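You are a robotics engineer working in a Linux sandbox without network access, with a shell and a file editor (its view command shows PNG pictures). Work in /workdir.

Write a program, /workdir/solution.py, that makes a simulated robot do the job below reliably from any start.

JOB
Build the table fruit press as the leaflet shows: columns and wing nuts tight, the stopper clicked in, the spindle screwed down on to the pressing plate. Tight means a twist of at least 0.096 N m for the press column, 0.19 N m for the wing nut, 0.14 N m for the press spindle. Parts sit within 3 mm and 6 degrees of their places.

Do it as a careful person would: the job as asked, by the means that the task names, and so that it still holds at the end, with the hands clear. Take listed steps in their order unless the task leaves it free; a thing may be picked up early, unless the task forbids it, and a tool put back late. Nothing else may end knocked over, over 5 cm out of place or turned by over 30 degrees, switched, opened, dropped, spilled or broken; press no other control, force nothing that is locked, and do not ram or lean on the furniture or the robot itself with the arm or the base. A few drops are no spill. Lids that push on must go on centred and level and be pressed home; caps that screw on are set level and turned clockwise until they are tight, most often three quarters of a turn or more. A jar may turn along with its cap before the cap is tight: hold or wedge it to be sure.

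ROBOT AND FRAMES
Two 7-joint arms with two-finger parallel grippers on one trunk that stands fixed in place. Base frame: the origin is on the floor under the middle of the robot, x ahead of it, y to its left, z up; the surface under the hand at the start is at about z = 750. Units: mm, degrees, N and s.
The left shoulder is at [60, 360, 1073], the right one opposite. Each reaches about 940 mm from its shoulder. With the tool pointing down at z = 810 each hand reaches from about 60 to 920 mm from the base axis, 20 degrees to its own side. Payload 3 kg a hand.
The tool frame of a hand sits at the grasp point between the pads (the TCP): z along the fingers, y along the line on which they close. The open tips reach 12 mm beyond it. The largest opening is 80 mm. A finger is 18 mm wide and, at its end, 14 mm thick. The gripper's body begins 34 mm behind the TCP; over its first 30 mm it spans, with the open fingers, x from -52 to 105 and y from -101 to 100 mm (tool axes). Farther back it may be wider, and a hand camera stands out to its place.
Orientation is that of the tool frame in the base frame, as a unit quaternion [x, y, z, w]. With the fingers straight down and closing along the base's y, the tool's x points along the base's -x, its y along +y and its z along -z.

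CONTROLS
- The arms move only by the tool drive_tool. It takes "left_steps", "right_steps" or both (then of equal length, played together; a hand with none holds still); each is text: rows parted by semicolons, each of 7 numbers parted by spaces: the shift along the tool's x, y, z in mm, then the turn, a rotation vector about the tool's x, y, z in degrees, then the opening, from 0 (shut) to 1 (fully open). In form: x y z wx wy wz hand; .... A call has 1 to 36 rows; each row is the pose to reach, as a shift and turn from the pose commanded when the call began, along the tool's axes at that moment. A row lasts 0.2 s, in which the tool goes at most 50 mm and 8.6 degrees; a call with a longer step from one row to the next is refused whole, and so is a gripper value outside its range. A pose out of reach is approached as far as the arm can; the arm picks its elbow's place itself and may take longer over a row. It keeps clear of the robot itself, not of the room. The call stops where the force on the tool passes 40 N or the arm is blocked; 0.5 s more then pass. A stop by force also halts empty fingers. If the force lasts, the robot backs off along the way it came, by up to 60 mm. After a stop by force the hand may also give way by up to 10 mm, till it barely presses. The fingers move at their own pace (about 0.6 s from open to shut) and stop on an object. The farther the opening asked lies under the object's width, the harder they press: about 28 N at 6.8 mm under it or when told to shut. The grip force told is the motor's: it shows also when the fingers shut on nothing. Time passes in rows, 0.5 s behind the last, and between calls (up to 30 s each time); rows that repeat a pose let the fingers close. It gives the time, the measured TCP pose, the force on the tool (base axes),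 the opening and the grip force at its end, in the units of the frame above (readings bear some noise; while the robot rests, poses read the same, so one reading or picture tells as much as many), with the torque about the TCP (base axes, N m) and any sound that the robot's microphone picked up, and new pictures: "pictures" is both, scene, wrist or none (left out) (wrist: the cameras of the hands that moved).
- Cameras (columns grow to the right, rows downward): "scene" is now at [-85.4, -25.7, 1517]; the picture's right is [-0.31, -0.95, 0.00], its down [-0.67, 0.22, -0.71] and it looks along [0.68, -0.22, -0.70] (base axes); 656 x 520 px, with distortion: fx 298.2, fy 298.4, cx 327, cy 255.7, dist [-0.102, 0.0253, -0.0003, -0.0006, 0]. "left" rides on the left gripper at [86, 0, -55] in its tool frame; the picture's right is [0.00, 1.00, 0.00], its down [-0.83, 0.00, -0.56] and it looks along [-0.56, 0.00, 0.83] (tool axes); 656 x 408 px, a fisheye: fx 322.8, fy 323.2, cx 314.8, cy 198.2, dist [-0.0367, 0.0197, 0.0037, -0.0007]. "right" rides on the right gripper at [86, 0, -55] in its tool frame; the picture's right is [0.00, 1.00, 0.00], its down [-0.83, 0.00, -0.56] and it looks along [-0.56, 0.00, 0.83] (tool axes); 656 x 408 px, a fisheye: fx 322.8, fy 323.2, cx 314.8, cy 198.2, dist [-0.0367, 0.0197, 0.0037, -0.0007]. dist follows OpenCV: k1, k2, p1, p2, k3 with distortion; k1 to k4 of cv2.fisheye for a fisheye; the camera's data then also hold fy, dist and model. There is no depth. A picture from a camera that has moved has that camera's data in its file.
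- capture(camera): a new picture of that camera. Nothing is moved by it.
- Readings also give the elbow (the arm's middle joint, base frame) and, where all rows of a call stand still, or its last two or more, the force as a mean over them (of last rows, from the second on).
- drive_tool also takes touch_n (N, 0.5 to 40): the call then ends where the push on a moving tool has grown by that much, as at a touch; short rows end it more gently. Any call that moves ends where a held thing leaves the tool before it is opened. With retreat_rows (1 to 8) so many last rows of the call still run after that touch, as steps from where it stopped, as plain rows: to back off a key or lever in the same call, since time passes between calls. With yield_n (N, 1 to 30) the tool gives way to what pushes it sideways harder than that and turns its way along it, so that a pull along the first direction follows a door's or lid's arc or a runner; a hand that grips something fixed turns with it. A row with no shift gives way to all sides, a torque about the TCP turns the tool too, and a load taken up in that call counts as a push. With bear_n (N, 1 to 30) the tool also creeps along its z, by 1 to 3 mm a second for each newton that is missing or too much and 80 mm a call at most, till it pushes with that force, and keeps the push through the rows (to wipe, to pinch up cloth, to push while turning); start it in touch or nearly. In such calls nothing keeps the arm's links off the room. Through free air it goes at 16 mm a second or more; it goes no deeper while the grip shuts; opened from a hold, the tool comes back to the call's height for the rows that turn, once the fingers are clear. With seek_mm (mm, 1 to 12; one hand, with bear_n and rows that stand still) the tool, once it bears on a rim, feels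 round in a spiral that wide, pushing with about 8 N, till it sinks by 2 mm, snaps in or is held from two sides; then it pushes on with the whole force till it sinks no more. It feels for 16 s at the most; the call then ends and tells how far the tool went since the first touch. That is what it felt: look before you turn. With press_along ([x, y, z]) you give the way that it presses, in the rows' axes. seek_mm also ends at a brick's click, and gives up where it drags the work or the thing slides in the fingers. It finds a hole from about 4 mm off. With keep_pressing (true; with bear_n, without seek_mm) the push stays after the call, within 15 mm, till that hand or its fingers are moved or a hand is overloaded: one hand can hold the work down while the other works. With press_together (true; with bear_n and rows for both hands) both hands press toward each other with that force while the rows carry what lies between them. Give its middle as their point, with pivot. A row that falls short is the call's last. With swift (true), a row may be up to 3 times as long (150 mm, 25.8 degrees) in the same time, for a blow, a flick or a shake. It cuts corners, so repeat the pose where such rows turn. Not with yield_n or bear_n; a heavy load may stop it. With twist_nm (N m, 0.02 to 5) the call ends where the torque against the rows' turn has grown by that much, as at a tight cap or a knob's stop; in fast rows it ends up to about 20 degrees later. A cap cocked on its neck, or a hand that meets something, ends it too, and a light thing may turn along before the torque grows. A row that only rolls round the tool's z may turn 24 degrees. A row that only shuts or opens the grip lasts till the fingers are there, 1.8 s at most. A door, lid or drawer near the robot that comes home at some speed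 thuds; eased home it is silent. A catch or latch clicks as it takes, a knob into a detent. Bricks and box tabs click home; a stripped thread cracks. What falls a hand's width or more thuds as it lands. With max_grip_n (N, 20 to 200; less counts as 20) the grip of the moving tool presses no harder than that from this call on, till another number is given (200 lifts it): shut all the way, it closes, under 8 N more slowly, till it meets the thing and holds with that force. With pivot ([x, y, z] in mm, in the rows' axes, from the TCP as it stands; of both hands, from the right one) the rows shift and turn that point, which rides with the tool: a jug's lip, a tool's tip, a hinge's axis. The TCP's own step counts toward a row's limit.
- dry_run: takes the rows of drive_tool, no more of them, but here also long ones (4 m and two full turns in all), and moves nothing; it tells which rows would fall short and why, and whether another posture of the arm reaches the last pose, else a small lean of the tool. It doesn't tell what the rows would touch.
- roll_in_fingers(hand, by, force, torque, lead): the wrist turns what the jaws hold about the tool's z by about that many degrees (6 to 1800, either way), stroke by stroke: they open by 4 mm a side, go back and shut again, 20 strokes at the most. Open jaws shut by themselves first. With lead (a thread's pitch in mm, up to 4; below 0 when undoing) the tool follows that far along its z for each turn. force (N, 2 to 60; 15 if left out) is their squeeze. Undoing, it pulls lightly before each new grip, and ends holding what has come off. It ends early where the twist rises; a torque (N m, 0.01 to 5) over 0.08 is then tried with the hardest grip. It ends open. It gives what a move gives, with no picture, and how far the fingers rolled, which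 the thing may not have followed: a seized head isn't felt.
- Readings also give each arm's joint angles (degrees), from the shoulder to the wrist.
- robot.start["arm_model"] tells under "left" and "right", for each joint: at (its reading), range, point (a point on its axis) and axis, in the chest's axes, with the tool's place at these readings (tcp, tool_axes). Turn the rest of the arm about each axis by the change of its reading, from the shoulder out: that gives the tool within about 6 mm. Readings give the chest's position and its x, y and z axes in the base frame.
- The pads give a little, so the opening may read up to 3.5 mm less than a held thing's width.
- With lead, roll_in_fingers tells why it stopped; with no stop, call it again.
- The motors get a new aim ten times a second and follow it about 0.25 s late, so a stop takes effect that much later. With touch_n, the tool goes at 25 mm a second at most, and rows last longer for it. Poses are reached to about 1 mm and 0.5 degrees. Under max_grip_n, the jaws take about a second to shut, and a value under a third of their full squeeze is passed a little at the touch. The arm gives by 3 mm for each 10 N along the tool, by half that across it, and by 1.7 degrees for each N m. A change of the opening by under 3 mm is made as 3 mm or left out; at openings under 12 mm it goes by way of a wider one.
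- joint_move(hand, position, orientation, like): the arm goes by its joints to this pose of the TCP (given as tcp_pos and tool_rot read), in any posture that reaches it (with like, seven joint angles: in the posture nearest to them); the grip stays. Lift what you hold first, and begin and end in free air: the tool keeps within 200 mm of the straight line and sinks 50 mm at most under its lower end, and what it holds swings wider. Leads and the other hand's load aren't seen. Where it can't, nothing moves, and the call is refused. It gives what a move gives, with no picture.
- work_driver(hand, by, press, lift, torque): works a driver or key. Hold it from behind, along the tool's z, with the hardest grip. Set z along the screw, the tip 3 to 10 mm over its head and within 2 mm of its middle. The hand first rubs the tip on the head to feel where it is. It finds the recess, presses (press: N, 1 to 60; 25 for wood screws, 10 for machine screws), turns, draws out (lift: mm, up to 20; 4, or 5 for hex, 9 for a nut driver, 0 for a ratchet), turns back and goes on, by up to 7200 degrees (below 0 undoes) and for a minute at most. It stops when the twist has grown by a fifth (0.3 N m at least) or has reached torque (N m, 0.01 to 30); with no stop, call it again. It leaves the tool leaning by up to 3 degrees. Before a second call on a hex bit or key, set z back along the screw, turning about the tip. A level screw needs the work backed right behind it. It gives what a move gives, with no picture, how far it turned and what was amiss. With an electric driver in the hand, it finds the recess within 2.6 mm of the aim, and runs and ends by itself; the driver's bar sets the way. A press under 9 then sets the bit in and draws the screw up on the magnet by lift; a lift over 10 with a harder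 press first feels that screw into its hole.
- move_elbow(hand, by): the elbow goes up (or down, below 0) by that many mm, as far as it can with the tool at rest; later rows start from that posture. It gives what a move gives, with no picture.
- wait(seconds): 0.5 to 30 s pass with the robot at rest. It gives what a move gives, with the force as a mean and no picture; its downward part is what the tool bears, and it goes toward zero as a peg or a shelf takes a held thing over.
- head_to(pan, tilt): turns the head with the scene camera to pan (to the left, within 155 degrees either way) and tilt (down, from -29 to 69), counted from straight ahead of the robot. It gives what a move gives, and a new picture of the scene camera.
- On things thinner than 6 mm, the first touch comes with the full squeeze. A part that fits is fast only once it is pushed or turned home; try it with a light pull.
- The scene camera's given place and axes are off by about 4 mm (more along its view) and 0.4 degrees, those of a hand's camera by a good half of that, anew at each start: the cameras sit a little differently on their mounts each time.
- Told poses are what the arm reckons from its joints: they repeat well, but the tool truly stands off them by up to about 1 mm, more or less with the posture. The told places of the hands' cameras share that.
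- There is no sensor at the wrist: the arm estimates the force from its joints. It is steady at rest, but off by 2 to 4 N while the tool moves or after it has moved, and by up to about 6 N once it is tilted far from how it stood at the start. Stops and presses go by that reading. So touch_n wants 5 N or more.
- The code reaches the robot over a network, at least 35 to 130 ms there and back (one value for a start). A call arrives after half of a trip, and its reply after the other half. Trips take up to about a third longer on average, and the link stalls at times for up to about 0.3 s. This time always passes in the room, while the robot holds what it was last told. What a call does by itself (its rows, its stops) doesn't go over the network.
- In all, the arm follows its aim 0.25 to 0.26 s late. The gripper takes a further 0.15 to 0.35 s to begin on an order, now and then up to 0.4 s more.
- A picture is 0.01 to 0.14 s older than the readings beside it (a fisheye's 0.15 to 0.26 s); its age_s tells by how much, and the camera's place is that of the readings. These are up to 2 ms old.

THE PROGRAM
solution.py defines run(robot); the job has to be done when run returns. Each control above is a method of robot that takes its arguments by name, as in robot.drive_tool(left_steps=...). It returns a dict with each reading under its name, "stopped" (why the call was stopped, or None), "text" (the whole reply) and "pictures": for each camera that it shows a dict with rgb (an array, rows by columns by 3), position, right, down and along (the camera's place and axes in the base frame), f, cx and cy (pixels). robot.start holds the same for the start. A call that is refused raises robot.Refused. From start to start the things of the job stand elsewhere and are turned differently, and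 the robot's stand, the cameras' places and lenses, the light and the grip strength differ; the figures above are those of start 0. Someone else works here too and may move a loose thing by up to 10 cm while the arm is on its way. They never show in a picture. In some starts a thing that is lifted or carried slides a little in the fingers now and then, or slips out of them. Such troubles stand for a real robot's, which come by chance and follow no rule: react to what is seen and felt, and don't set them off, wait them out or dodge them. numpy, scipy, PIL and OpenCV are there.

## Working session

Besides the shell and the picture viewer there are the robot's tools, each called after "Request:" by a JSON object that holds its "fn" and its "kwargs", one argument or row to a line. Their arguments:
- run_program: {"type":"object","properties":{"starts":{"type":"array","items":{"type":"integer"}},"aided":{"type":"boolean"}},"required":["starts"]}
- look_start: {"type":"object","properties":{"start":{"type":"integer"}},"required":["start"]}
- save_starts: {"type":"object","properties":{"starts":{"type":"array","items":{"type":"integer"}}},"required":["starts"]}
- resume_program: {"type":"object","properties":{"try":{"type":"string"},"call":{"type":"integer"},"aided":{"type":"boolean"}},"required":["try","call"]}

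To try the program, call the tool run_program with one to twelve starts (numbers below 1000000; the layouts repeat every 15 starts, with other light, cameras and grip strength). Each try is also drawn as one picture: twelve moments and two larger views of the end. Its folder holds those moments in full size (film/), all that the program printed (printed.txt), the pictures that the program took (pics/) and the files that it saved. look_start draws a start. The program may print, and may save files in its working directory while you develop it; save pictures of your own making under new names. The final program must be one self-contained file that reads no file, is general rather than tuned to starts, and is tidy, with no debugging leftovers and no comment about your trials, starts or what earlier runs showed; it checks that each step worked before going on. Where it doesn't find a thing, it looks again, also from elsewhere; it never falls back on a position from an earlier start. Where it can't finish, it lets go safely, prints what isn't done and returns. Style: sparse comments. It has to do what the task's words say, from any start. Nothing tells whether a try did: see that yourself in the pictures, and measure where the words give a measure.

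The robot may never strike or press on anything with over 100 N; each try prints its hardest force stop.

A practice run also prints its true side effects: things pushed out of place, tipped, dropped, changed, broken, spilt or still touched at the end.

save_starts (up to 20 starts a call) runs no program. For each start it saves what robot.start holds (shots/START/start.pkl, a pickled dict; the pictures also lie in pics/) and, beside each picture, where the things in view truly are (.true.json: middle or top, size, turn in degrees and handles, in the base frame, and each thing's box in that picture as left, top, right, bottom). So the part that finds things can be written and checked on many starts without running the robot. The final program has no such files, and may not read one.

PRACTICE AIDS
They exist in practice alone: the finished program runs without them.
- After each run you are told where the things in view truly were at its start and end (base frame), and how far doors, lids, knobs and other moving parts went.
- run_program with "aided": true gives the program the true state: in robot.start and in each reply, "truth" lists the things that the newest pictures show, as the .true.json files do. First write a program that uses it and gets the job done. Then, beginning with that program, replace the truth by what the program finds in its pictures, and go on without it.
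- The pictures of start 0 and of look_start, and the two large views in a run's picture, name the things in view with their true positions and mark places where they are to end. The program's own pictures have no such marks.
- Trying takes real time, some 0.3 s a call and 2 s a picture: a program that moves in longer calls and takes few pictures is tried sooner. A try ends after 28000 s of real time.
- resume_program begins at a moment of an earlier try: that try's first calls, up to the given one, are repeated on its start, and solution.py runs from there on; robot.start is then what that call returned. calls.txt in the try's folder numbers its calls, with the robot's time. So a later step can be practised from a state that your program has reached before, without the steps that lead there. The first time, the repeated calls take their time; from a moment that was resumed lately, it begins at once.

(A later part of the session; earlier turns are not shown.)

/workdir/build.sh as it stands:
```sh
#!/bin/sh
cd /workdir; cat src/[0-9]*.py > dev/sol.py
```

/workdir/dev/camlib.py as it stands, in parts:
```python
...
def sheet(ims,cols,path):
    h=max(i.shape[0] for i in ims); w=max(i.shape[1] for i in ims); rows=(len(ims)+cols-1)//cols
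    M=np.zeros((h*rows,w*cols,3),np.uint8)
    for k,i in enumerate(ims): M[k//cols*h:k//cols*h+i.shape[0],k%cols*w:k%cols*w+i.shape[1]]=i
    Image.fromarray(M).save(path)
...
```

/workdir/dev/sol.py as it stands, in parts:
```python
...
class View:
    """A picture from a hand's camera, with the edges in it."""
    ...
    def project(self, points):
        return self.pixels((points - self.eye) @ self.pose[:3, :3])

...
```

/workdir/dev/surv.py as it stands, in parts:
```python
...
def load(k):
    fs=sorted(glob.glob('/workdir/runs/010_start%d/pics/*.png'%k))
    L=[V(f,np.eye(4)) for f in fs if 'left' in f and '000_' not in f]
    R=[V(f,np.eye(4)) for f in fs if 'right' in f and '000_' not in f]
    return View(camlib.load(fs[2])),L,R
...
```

```bash
cd /workdir; cat dev/expC_body.py; cat dev/t10.py dev/dl.py dev/surv.py
```

```text
np.set_printoptions(suppress=True,precision=2,linewidth=200)
import time
T0=time.time()
def show(A,tag):
    std=('time','left_','right_','chest','head pan','left joints','right joints','stops so')
    ex=[l[:150] for l in A.reply['text'].split('\n') if not l.startswith(std)]
    s=A.split(A.pose)
    print(tag,int(time.time()-T0),A.reply['time'],s[:3],'yaw %.1f'%s[6],'gap',A.gap,A.reply[A.side+'_gripper_force'],'F',A.force,'Tz',A.reply[A.side+'_ft_torque'][2],ex)
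def truth(A,*names):
    for t in A.reply.get('truth',[]):
        if any(n in t['name'] for n in names): print('   ',t['name'],t['centre'],t['yaw'],t['tilt'],t['foot_top_z'])
C=np.array([630,-210,0.])
def hop(R,goal,z,**kw):
    return R.move(at_height(R.aim,max(z,R.aim[2,3])),at_height(goal,max(z,goal[2,3])),goal,**kw)
def column(R,col,st,V):
    hop(R,upright([*col,875],100),960,opening=36); R.move(upright([*col,859],100),step=20,degrees=8)
    R.fingers(0,pictures='wrist',max_grip_n=200)
    top=R.azimuth(np.array([*st,0]))+195
    g=upright([*st,914],top); hop(R,g,925); R.settle(g,[0,0,60]); R.feel(-24*Z,pictures='wrist'); show(R,'col touch')
    if R.pose[2,3]>904: R.bear(8,seek_mm=3); show(R,'seek')
    n=3 if V%2 else 5
    for k in range(n):
        R.roll(300,opening=0,wait=3*(k>0),**({'max_grip_n':20} if V%4==0 else {})); show(R,'tw')
        R.fingers(25); R.roll(-300); R.shift(-Z*(1 if k<3 else 0),rest=0) if k<3 else 0
    R.fingers(25,max_grip_n=200)
    R.tighten(500,.2,1.25); show(R,'tight')
    if V==3:
        for tq in (.4,.7): R.tighten(40,tq,1.25); show(R,'hard')
def slats(R,V):
    slots=[(x,y) for y in (-22,24,70,116,162) for x in (552,608)]
    for k,(sx,sy) in enumerate(slots):
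      try:
        th=[0,36,-36,72,-72,108,-108,144,-144,180][k]
        yaw={0:90,36:-54,-36:54,72:-18,-72:18,108:18,-108:-18,144:54,-144:-54,180:90}[th]
        yaw={36:126,-36:54,144:54,-144:126}.get(th,yaw)
        hop(R,upright([sx,sy,848],90),975,opening=22); R.settle(upright([sx,sy,848],90),within=.5)
        R.fingers(0,pictures='wrist'); show(R,'slat grip')
        g=upright(C+50*heading(th)+890*Z,yaw)
        hop(R,g,975); R.settle(g,[0,0,82]); R.robot.capture(camera='right')
        R.feel(-26*Z); show(R,'touch')
        if R.pose[2,3]>873: R.bear(8,seek_mm=3); show(R,'seek')
        R.fingers(18)
      except Dropped: show(R,'DROP'); R.robot.capture(camera='right'); R.fingers(22)
    R.shift(90*Z,pictures='wrist'); truth(R,'slat')
def plate(R,V):
    hop(R,upright([792,-420,848],45),990,opening=48); R.fingers(0,pictures='wrist')
    g=upright(C+966*Z,45); hop(R,g,1030); R.settle(g,[0,0,86]); R.robot.capture(camera='right')
    R.feel(-100*Z,step=5,pictures='wrist'); show(R,'plate'); R.fingers(40)
def bar(R,V):
    g=upright([780,-210,789],90); hop(R,g,1000,opening=48); R.settle(g); R.fingers(0,pictures='wrist')
    g=upright(C+947*Z,90); hop(R,g,965); R.settle(g); R.robot.capture(camera='right'); R.feel(-42*Z,pictures='wrist'); show(R,'bar'); truth(R,'bar','column')
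    if R.pose[2,3]>920: R.bear(8,seek_mm=3); show(R,'seek')
    R.fingers(44)
def nut(R,V):
    g=upright([706,-578,775.5],90); hop(R,g,990,opening=32); R.settle(g); R.fingers(0,pictures='wrist'); show(R,'nut')
    g=upright(C+[0,-105,944],135); hop(R,g,960); R.settle(g); R.robot.capture(camera='right'); R.feel(-22*Z,step=3,pictures='wrist'); show(R,'nut touch')
    if R.pose[2,3]>936: R.bear(8,seek_mm=3); show(R,'seek')
    R.aim=upright([*R.aim[:2,3],R.aim[2,3]],135)@np.eye(4) if 0 else R.aim
    for k in range(14):
        ok=R.roll(180,opening=0,wait=3*(k>0),twist_nm=.35 if V%2 else .5,rate=15 if k>4 else 23); show(R,'tw')
        if not ok: break
        R.fingers(45); R.roll(-180); R.shift(-.62*Z,rest=0,**({'pictures':'wrist'} if k%2 else {}))
    R.robot.wait(seconds=.5); R.robot.capture(camera='right')
    for k in range(3 if V<2 else 10): R.roll(5,rate=2.5,wait=0); show(R,'slow')
    R.robot.capture(camera='right'); R.fingers(45); R.shift(40*Z,pictures='wrist')
def spindle(R,V):
    s=heading(-42); p=np.array([491.8,-548.4,777.5])+s*24; g=frame(p,turn(Z,138)@turn(Y,47)@DOWN)
    hop(R,g@frame(-50*Z),1000,opening=24); R.move(g,step=20,degrees=8); R.settle(g); R.fingers(0,pictures='wrist'); show(R,'spindle')
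    g=frame([607,-515.7,840],turn(Y,-45)@DOWN); hop(R,g,900); R.settle(g,[30,0,30]); R.feel(-32*Z,pictures='wrist'); show(R,'holder')
    if R.pose[2,3]>828: R.bear(8,seek_mm=4); show(R,'seek')
    R.fingers(30); R.move(R.aim@frame(-50*Z),pictures='wrist')
    g=upright([615,-515.7,838],90); hop(R,g,900,opening=32); R.settle(g); R.fingers(0,pictures='wrist'); show(R,'regrip')
    g=upright(C+996*Z,140); hop(R,g,1010); R.settle(g,[0,0,75]); R.robot.capture(camera='right'); R.feel(-30*Z,pictures='wrist'); show(R,'sp touch')
    if R.pose[2,3]>982: R.bear(8,seek_mm=3); show(R,'seek')
    for k in range(12):
        ok=R.roll(180,sink=2 if k<6 else 1,opening=0,wait=3*(k>0),twist_nm=.35 if V%2 else .5,rate=15 if k>3 else 23); show(R,'tw')
        if not ok: break
        R.fingers(32); a=R.aim; b=a@frame(rot=turn(Z,-180))
        R.move(moved(a,20*Z),moved(a,22*Z),moved(b,22*Z),b,degrees=23,pictures='wrist')
    for k in range(3 if V<2 else 10): R.roll(5,rate=2.5); show(R,'slow')
    R.fingers(32); R.shift(40*Z,pictures='wrist')
def run(robot):
    L,R=Arm(robot,'left'),Arm(robot,'right')
    V=int(robot.start['pictures']['scene']['f']*10)%4; print('V',V)
    L.move(upright([450,450,1100],0))
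    for g in (upright([950,-200,800],0),upright([630,-210,900],-130),frame([880,-160,790],turn(Z,90)@DOWN)):
        ps=R.steps(R.aim,[g],300,80); print(robot.dry_run(**R.rows(ps,[80]*len(ps))))
    for f,a in ((column,([615,-400],[630,-315])),(column,([680,-400],[630,-105])),(slats,()),(plate,()),(bar,()),(nut,()),(spindle,())):
        try: f(R,*a,V)
        except Dropped: show(R,'DROP'); robot.capture(camera='right'); R.fingers(40)
        except robot.Refused as e: print('REFUSED',e); R.fingers(40)
    print('\n'*60)
from surv import *
def fixed(k):
    sc,L,R,pose,bp=ready(k)
    T=[Thing(BASE,pose),Thing(BOARD,bp),Thing(LABEL,bp),Thing(TABLE,bp@frame((-174,0,-12)))]
    sc.explain(T)
    p=slide(LEAFLET,[spun(bp@frame((265,0,-12)),Z,a) for a in range(-24,25,3)],grid(np.arange(-60,61,10),np.arange(-400,401,10)),[sc],8)
    p=fit(LEAFLET,p,[sc],T,(20,20,.1,.1,.1,5),p,(8,6,4,3))
    p=fit(LEAFLET,p,L+R,T,(10,10,.1,.1,.1,3),p,(10,8,6,4,3))
    T.append(Thing(LEAFLET,p))
    T+=[Part(KINDS['slat'],bp@s) for s in SLOTS]+[Part(KINDS['column'],bp@frame((x,-190,0))) for x in (-15,50)]+[Part(KINDS['bar'],bp@frame((150,0,10)))]
    return sc,L,R,T
if __name__=='__main__':
  ims=[]; out={}
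  for k in map(int,sys.argv[1:]):
    sc,L,R,T=fixed(k); print(k,'leaflet',carry(inverse(T[1].pose),T[4].pose[:3,3]))
    for name,vs in (('hoop',L),('plate',R),('spindle',R),('stopper',R),('nut',R),('nut',R)):
        t=time.time(); s,p=locate(KINDS[name],vs,T)
        if p is None: print(name,'none'); ims.append(np.zeros((10,10,3),np.uint8)); continue
        P=Part(KINDS[name],p); T.append(P)
        tr=[(np.array(x['centre'])-P.middle,x['tilt']) for x in truth(k) if name in x['name']]
        print('  ',name,'%.2f'%s,P.middle,'tilt %.0f'%norm(between(p[:3,2],Z)),tr,'%.1fs'%(time.time()-t))
        v=min((v for v in vs if v.shows(P.middle)),key=lambda v:norm(v.eye-P.middle))
        ims.append(draw(v,[P],P.middle,P.shape.radius*1.3,300,others=T))
    out[k]=[(t.kind.name if isinstance(t,Part) else None,t.pose) for t in T]
    pickle.dump(out[k],open('/workdir/dev/world%d.pkl'%k,'wb'))
  sheet(ims,6,'/workdir/v.png')
import sys; sys.path.insert(0,'/workdir/dev')
from sol import *
import sol
import camlib, glob, json, time
from camlib import sheet
np.set_printoptions(suppress=True,precision=2,linewidth=200)
def V(f,corr=None,gap=79.9):
    if not f.startswith('/'): 
        r,n=f.split(':'); f=glob.glob('/workdir/runs/%s/pics/%s_*.png'%(r,n))[0]
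    d=camlib.load(f)
    if corr is None: corr=nudge(np.array(camlib.CAL0['left' if 'left' in f else 'right']))
    v=View(d,corr,gap); v.f=f; return v
def draw(v,things,at=None,r=60,size=400,occl=True,gamma=.8,others=[]):
    if at is None: s=size/408; o=np.zeros(2); W,H=int(656*s),size
    else:
        rp=r*323/norm(at-v.eye); s=size/2/rp; o=v.project(np.array(at,float))-rp; W=H=size
    im=cv2.warpAffine(v.rgb,np.float32([[s,0,-o[0]*s],[0,s,-o[1]*s]]),(W,H),flags=cv2.INTER_CUBIC)
    im=np.ascontiguousarray((255*np.clip(im/255,0,1)**gamma).astype(np.uint8))
    for t in things:
        b=v.blockers([x for x in things+others if x is not t],t.middle,t.shape.radius) if occl else None
        P,T,L=v.outline(t.shape,t.pose,b)
        for p,q in zip(v.project(P-T*.35),v.project(P+T*.35)):
            cv2.line(im,tuple(((p-o)*s*16).astype(int)),tuple(((q-o)*s*16).astype(int)),(0,255,255),1,cv2.LINE_AA,4)
    return im
C0=frame((630,-210,762))
from dl import *
import pickle
def truth(k):
    return json.load(open('/workdir/shots/%d/pics/000_scene.true.json'%k))['things']
def load(k):
    fs=sorted(glob.glob('/workdir/runs/010_start%d/pics/*.png'%k))
    L=[V(f,np.eye(4)) for f in fs if 'left' in f and '000_' not in f]
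    R=[V(f,np.eye(4)) for f in fs if 'right' in f and '000_' not in f]
    return View(camlib.load(fs[2])),L,R
def calib(k):
    sc,L,R=load(k)
    at,_=red_disc(sc,795); pose=frame((*at[:2],762))
    vs=R[:4]; find_fingers(vs)
    for v in vs: v.explain([])
    pose=slide(BASE,[spun(pose,Z,a) for a in (-8,-4,0,4,8)],grid(*[np.arange(-32,33,4)]*2),vs,4)
    pose=fit(BASE,pose,vs,[],(10,10,8,.01,.01,5),pose,(8,6,4),None,500)
    pose=fit(BASE,pose,vs,[],(10,10,8,.01,.01,5),pose,(4,3,3,2,2),(4,4,4,.5,.5,.5),500)
    lr=inverse(R[0].told)@R[0].pose
    for v in R: v.pose=v.told@lr
    base=Thing(BASE,pose)
    bp=fit(BOARD,pose,R,[base],(1.5,1.5,.01,.01,.01,1),pose,most=800)
    find_fingers(L)
    fit(BOARD,bp,L,[base]+[Thing(SLAT,bp@s) for s in SLOTS],(.5,.5,.5,.01,.01,.1),bp,(6,4,3,2,2),(4,4,4,.5,.5,.5),800)
    return pose,bp,lr,inverse(L[0].told)@L[0].pose
def ready(k):
    pose,bp,lr,ll=pickle.load(open('/workdir/dev/cal.pkl','rb'))[k]
    sc,L,R=load(k)
    for v in R: v.pose=v.told@lr
    for v in L: v.pose=v.told@ll
    return sc,L,R,pose,bp
if __name__=='__main__':
  out={}
  for k in (1,2,3,5,6,7,9,11,12,13):
    out[k]=calib(k); print(k,out[k][3][:3,3],rotvec(out[k][3][:3,:3]))
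  pickle.dump(out,open('/workdir/dev/cal.pkl','wb'))
```

View /workdir/start0/pics/000_scene.png

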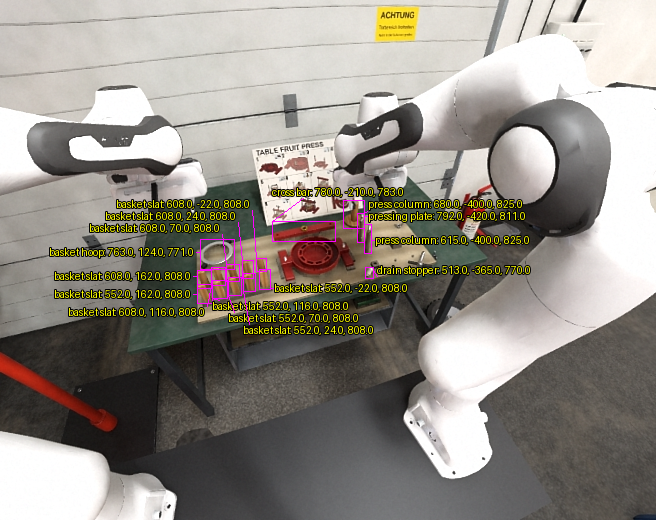

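```bash
cd /workdir; ls runs; ls runs/011_start30 runs/011_start30/pics | head -60; head -c 5000 runs/011_start30/printed.txt; echo; head -20 runs/011_start30/calls.txt | cut -c1-200
```

```text
002_start0
003_start0
004_start0
005_start0
006_start0
007_start0
008_start0
009_start0
009_start15
010_start0
010_start1
010_start11
010_start12
010_start13
010_start15
010_start2
010_start3
010_start5
010_start6
010_start7
010_start9
011_start105
011_start120
011_start135
011_start15
011_start150
011_start30
011_start45
011_start60
011_start75
011_start90
012_start0
012_start1
012_start2
runs/011_start30:
calls.txt
film
film.png
pics
printed.txt
solution.py

runs/011_start30/pics:
000_left.json
000_left.png
000_right.json
000_right.png
000_scene.json
000_scene.png
008_right.json
008_right.png
014_right.json
014_right.png
047_right.json
047_right.png
051_right.json
051_right.png
082_right.json
082_right.png
087_right.json
087_right.png
097_right.json
097_right.png
103_right.json
103_right.png
111_right.json
111_right.png
113_right.json
113_right.png
121_right.json
121_right.png
123_right.json
123_right.png
130_right.json
130_right.png
135_right.json
135_right.png
141_right.json
141_right.png
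143_right.json
143_right.png
147_right.json
147_right.png
153_right.json
153_right.png
157_right.json
157_right.png
159_right.json
159_right.png
167_right.json
167_right.png
172_right.json
172_right.png
178_right.json
V 0
{'stopped': None, 'text': 'right hand would fall short: row 2 (row 2: the arm is stretched; short by 109.0 mm and 0.0 degrees; no clear posture reaches the last pose from here)', 'right hand would fall short': 'row 2 (row 2: the arm is stretched; short by 109.0 mm and 0.0 degrees; no clear posture reaches the last pose from here)', 'truth': [{'name': 'basket slat', 'centre': [552.0, 162.0, 808.0], 'size': [9.0, 23.0, 85.0], 'yaw': 0.0, 'tilt': 0, 'foot_top_z': [766.0, 851.0]}, {'name': 'basket slat', 'centre': [552.0, 116.0, 808.0], 'size': [9.0, 23.0, 85.0], 'yaw': 0.0, 'tilt': 0, 'foot_top_z': [766.0, 851.0]}, {'name': 'basket slat', 'centre': [552.0, 70.0, 808.0], 'size': [9.0, 23.0, 85.0], 'yaw': 0.0, 'tilt': 0, 'foot_top_z': [766.0, 851.0]}, {'name': 'basket slat', 'centre': [552.0, 24.0, 808.0], 'size': [9.0, 23.0, 85.0], 'yaw': 0.0, 'tilt': 0, 'foot_top_z': [766.0, 851.0]}, {'name': 'basket slat', 'centre': [552.0, -22.0, 808.0], 'size': [9.0, 23.0, 85.0], 'yaw': 0.0, 'tilt': 0, 'foot_top_z': [766.0, 851.0]}, {'name': 'basket slat', 'centre': [608.0, 162.0, 808.0], 'size': [9.0, 23.0, 85.0], 'yaw': 0.0, 'tilt': 0, 'foot_top_z': [766.0, 851.0]}, {'name': 'basket slat', 'centre': [608.0, 116.0, 808.0], 'size': [9.0, 23.0, 85.0], 'yaw': 0.0, 'tilt': 0, 'foot_top_z': [766.0, 851.0]}, {'name': 'basket slat', 'centre': [608.0, 70.0, 808.0], 'size': [9.0, 23.0, 85.0], 'yaw': 0.0, 'tilt': 0, 'foot_top_z': [766.0, 851.0]}, {'name': 'basket slat', 'centre': [608.0, 24.0, 808.0], 'size': [9.0, 23.0, 85.0], 'yaw': 0.0, 'tilt': 0, 'foot_top_z': [766.0, 851.0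]}, {'name': 'basket slat', 'centre': [608.0, -22.0, 808.0], 'size': [9.0, 23.0, 85.0], 'yaw': 0.0, 'tilt': 0, 'foot_top_z': [766.0, 851.0]}, {'name': 'basket hoop', 'centre': [763.0, 124.0, 771.0], 'size': [121.0, 156.0, 19.0], 'yaw': -133.0, 'tilt': 0, 'foot_top_z': [762.0, 781.0]}, {'name': 'pressing plate', 'centre': [792.0, -420.0, 811.0], 'size': [81.0, 81.0, 99.0], 'yaw': -8.0, 'tilt': 0, 'foot_top_z': [762.0, 861.0]}, {'name': 'cross bar', 'centre': [780.0, -210.0, 783.0], 'size': [240.0, 30.0, 22.0], 'yaw': -90.0, 'tilt': 0, 'foot_top_z': [772.0, 794.0]}, {'name': 'drain stopper', 'centre': [513.0, -365.0, 770.0], 'size': [18.0, 18.0, 39.0], 'yaw': -148.0, 'tilt': 85, 'foot_top_z': [758.0, 783.0]}, {'name': 'press column', 'centre': [615.0, -400.0, 825.0], 'size': [16.0, 16.0, 127.0], 'yaw': -90.0, 'tilt': 0, 'foot_top_z': [762.0, 889.0]}, {'name': 'press column', 'centre': [680.0, -400.0, 825.0], 'size': [16.0, 16.0, 127.0], 'yaw': -90.0, 'tilt': 0, 'foot_top_z': [762.0, 889.0]}], 'pictures': {}}
{'stopped': None, 'text': 'every row is in reach', 'every row is in reach': '', 'truth': [{'name': 'basket slat', 'centre': [552.0, 162.0, 808.0], 'size': [9.0, 23.0, 85.0], 'yaw': 0.0, 'tilt': 0, 'foot_top_z': [766.0, 851.0]}, {'name': 'basket slat', 'centre': [552.0, 116.0, 808.0], 'size': [9.0, 23.0, 85.0], 'yaw': 0.0, 'tilt': 0, 'foot_top_z': [766.0, 851.0]}, {'name': 'basket slat', 'centre': [552.0, 70.0, 808.0], 'size': [9.0, 23.0, 85.0], 'yaw': 0.0, 'tilt': 0, 'foot_top_z': [766.0, 851.0]}, {'name': 'basket slat', 'centre': [552.0, 24.0, 808.0], 'size': [9.0, 23.0, 85.0], 'yaw': 0.0, 'tilt': 0, 'foot_top_z': [766.0, 851.0]}, {'name': 'basket slat', 'centre': [552.0, -22.0, 808.0], 'size': [9.0, 23.0, 85.0], 'yaw': 0.0, 'tilt': 0, 'foot_top_z': [766.0, 851.0]}, {'name':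 'basket slat', 'centre': [608.0, 162.0, 808.0], 'size': [9.0, 23.0, 85.0], 'yaw': 0.0, 'tilt': 0, 'foot_top_z': [766.0, 851.0]}, {'name': 'basket slat', 'centre': [608.0, 116.0, 808.0], 'size': [9.0, 23.0, 85.0], 'yaw': 0.0, 'tilt': 0, 'foot_top_z': [766.0, 851.0]}, {'name': 'basket slat', 'centre': [608.0, 70.0, 808.0], 'size': [9.0, 23.0, 85.0], 'yaw': 0.0, 'tilt': 0, 'foot_top_z': [766.0, 851.0]}, {'name': 'basket slat', 'centre': [608.0, 24.0, 808.0], 'size': [9.0, 23.0, 85.0], 'yaw': 0.0, 'tilt': 0, 'foot_top_z': [766.0, 851.0]}, {'name': 'basket slat', 'centre': [608.0, -22.0, 808.0], 'size': [9.0, 23.0, 85.0], 'yaw': 0.0, 'tilt': 0, 'foot_top_z': [766.0, 851.0]}, {'name': 'basket hoop', 'centre': [763.0, 124.0, 771.0], 'size': [121.0, 156.0, 19.0], 'yaw': -133.0, 'tilt': 0, 'foot_top_z': [762.0, 781.0]}, {'name': 'pressing plate', 'centre': [792.0, -420.0, 811.0], 'size': [81.0, 81.0, 99.0], 'yaw': -8.0, 'tilt': 0, 'foot_top_z': [762.0, 861.0]}, {'name': 'cross bar', 'centre': [780.0, -210.0, 783.0], 'size': [240.0, 30.0, 22.0], 'yaw': -90.0, 'tilt': 0, 'foot_top_z': [772.0, 794.0]}, {'name': 'drain stopper', 'centre': [513.0, -365.0, 770.0], 'size': [18.0, 18.0, 39.0], 'yaw': -148.0, 'tilt': 85, 'foot_top_z': [758.0, 783.0]}, {'name': 'press column', 'centre': [615.0, -400.0, 825.0], 'size': [16.0, 16.0, 127.0], 'yaw': -90.0, 'tilt': 0, 'foot_top_z': [762.0, 889.0]}, {'name': 'press column', 'centre': [680.0, -400.0, 825.0], 'size': [16.0, 16.0, 127.0], 'yaw': -90.0, 'tilt': 0, 'foot_top_z': [762.0, 889.0]}], 'pictures': {}}
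{'stopped': None, 'text': 'right hand would fall s
1 2.0 s drive_tool
2 2.0 s dry_run
3 2.1 s dry_run
4 2.1 s dry_run
5 5.3 s drive_tool
6 6.3 s drive_tool
7 7.7 s drive_tool
8 10.1 s drive_tool
9 10.9 s drive_tool
10 11.7 s drive_tool
11 12.4 s drive_tool
12 14.1 s drive_tool
13 17.4 s drive_tool
14 18.5 s drive_tool
15 21.7 s drive_tool
16 22.4 s drive_tool
17 27.6 s drive_tool
18 29.7 s drive_tool
19 33.0 s drive_tool
20 33.8 s drive_tool
```

```bash
cd /workdir; cat > dev/t16.py <<'E'
from dl import *
from PIL import Image
ims=[]
for k in (1,2,3,4,5,6,7,8,9,10,12,14):
    v=View(camlib.load('/workdir/shots/%d/pics/000_scene.png'%k)); im=np.ascontiguousarray(v.rgb.astype(np.uint8))
    for p in ((400,600,1100),(400,-600,1100),(400,600,0),(400,-600,0)):
        u=v.project(np.array(p,float)); cv2.circle(im,tuple(int(x) for x in u),6,(0,255,255) if p[2] else (255,0,255),2)
    ims.append(cv2.resize(im,(410,325)))
sheet(ims,4,'/workdir/v.png')
E
sh build.sh; python3 dev/t16.py
```

```text
(no output)
```

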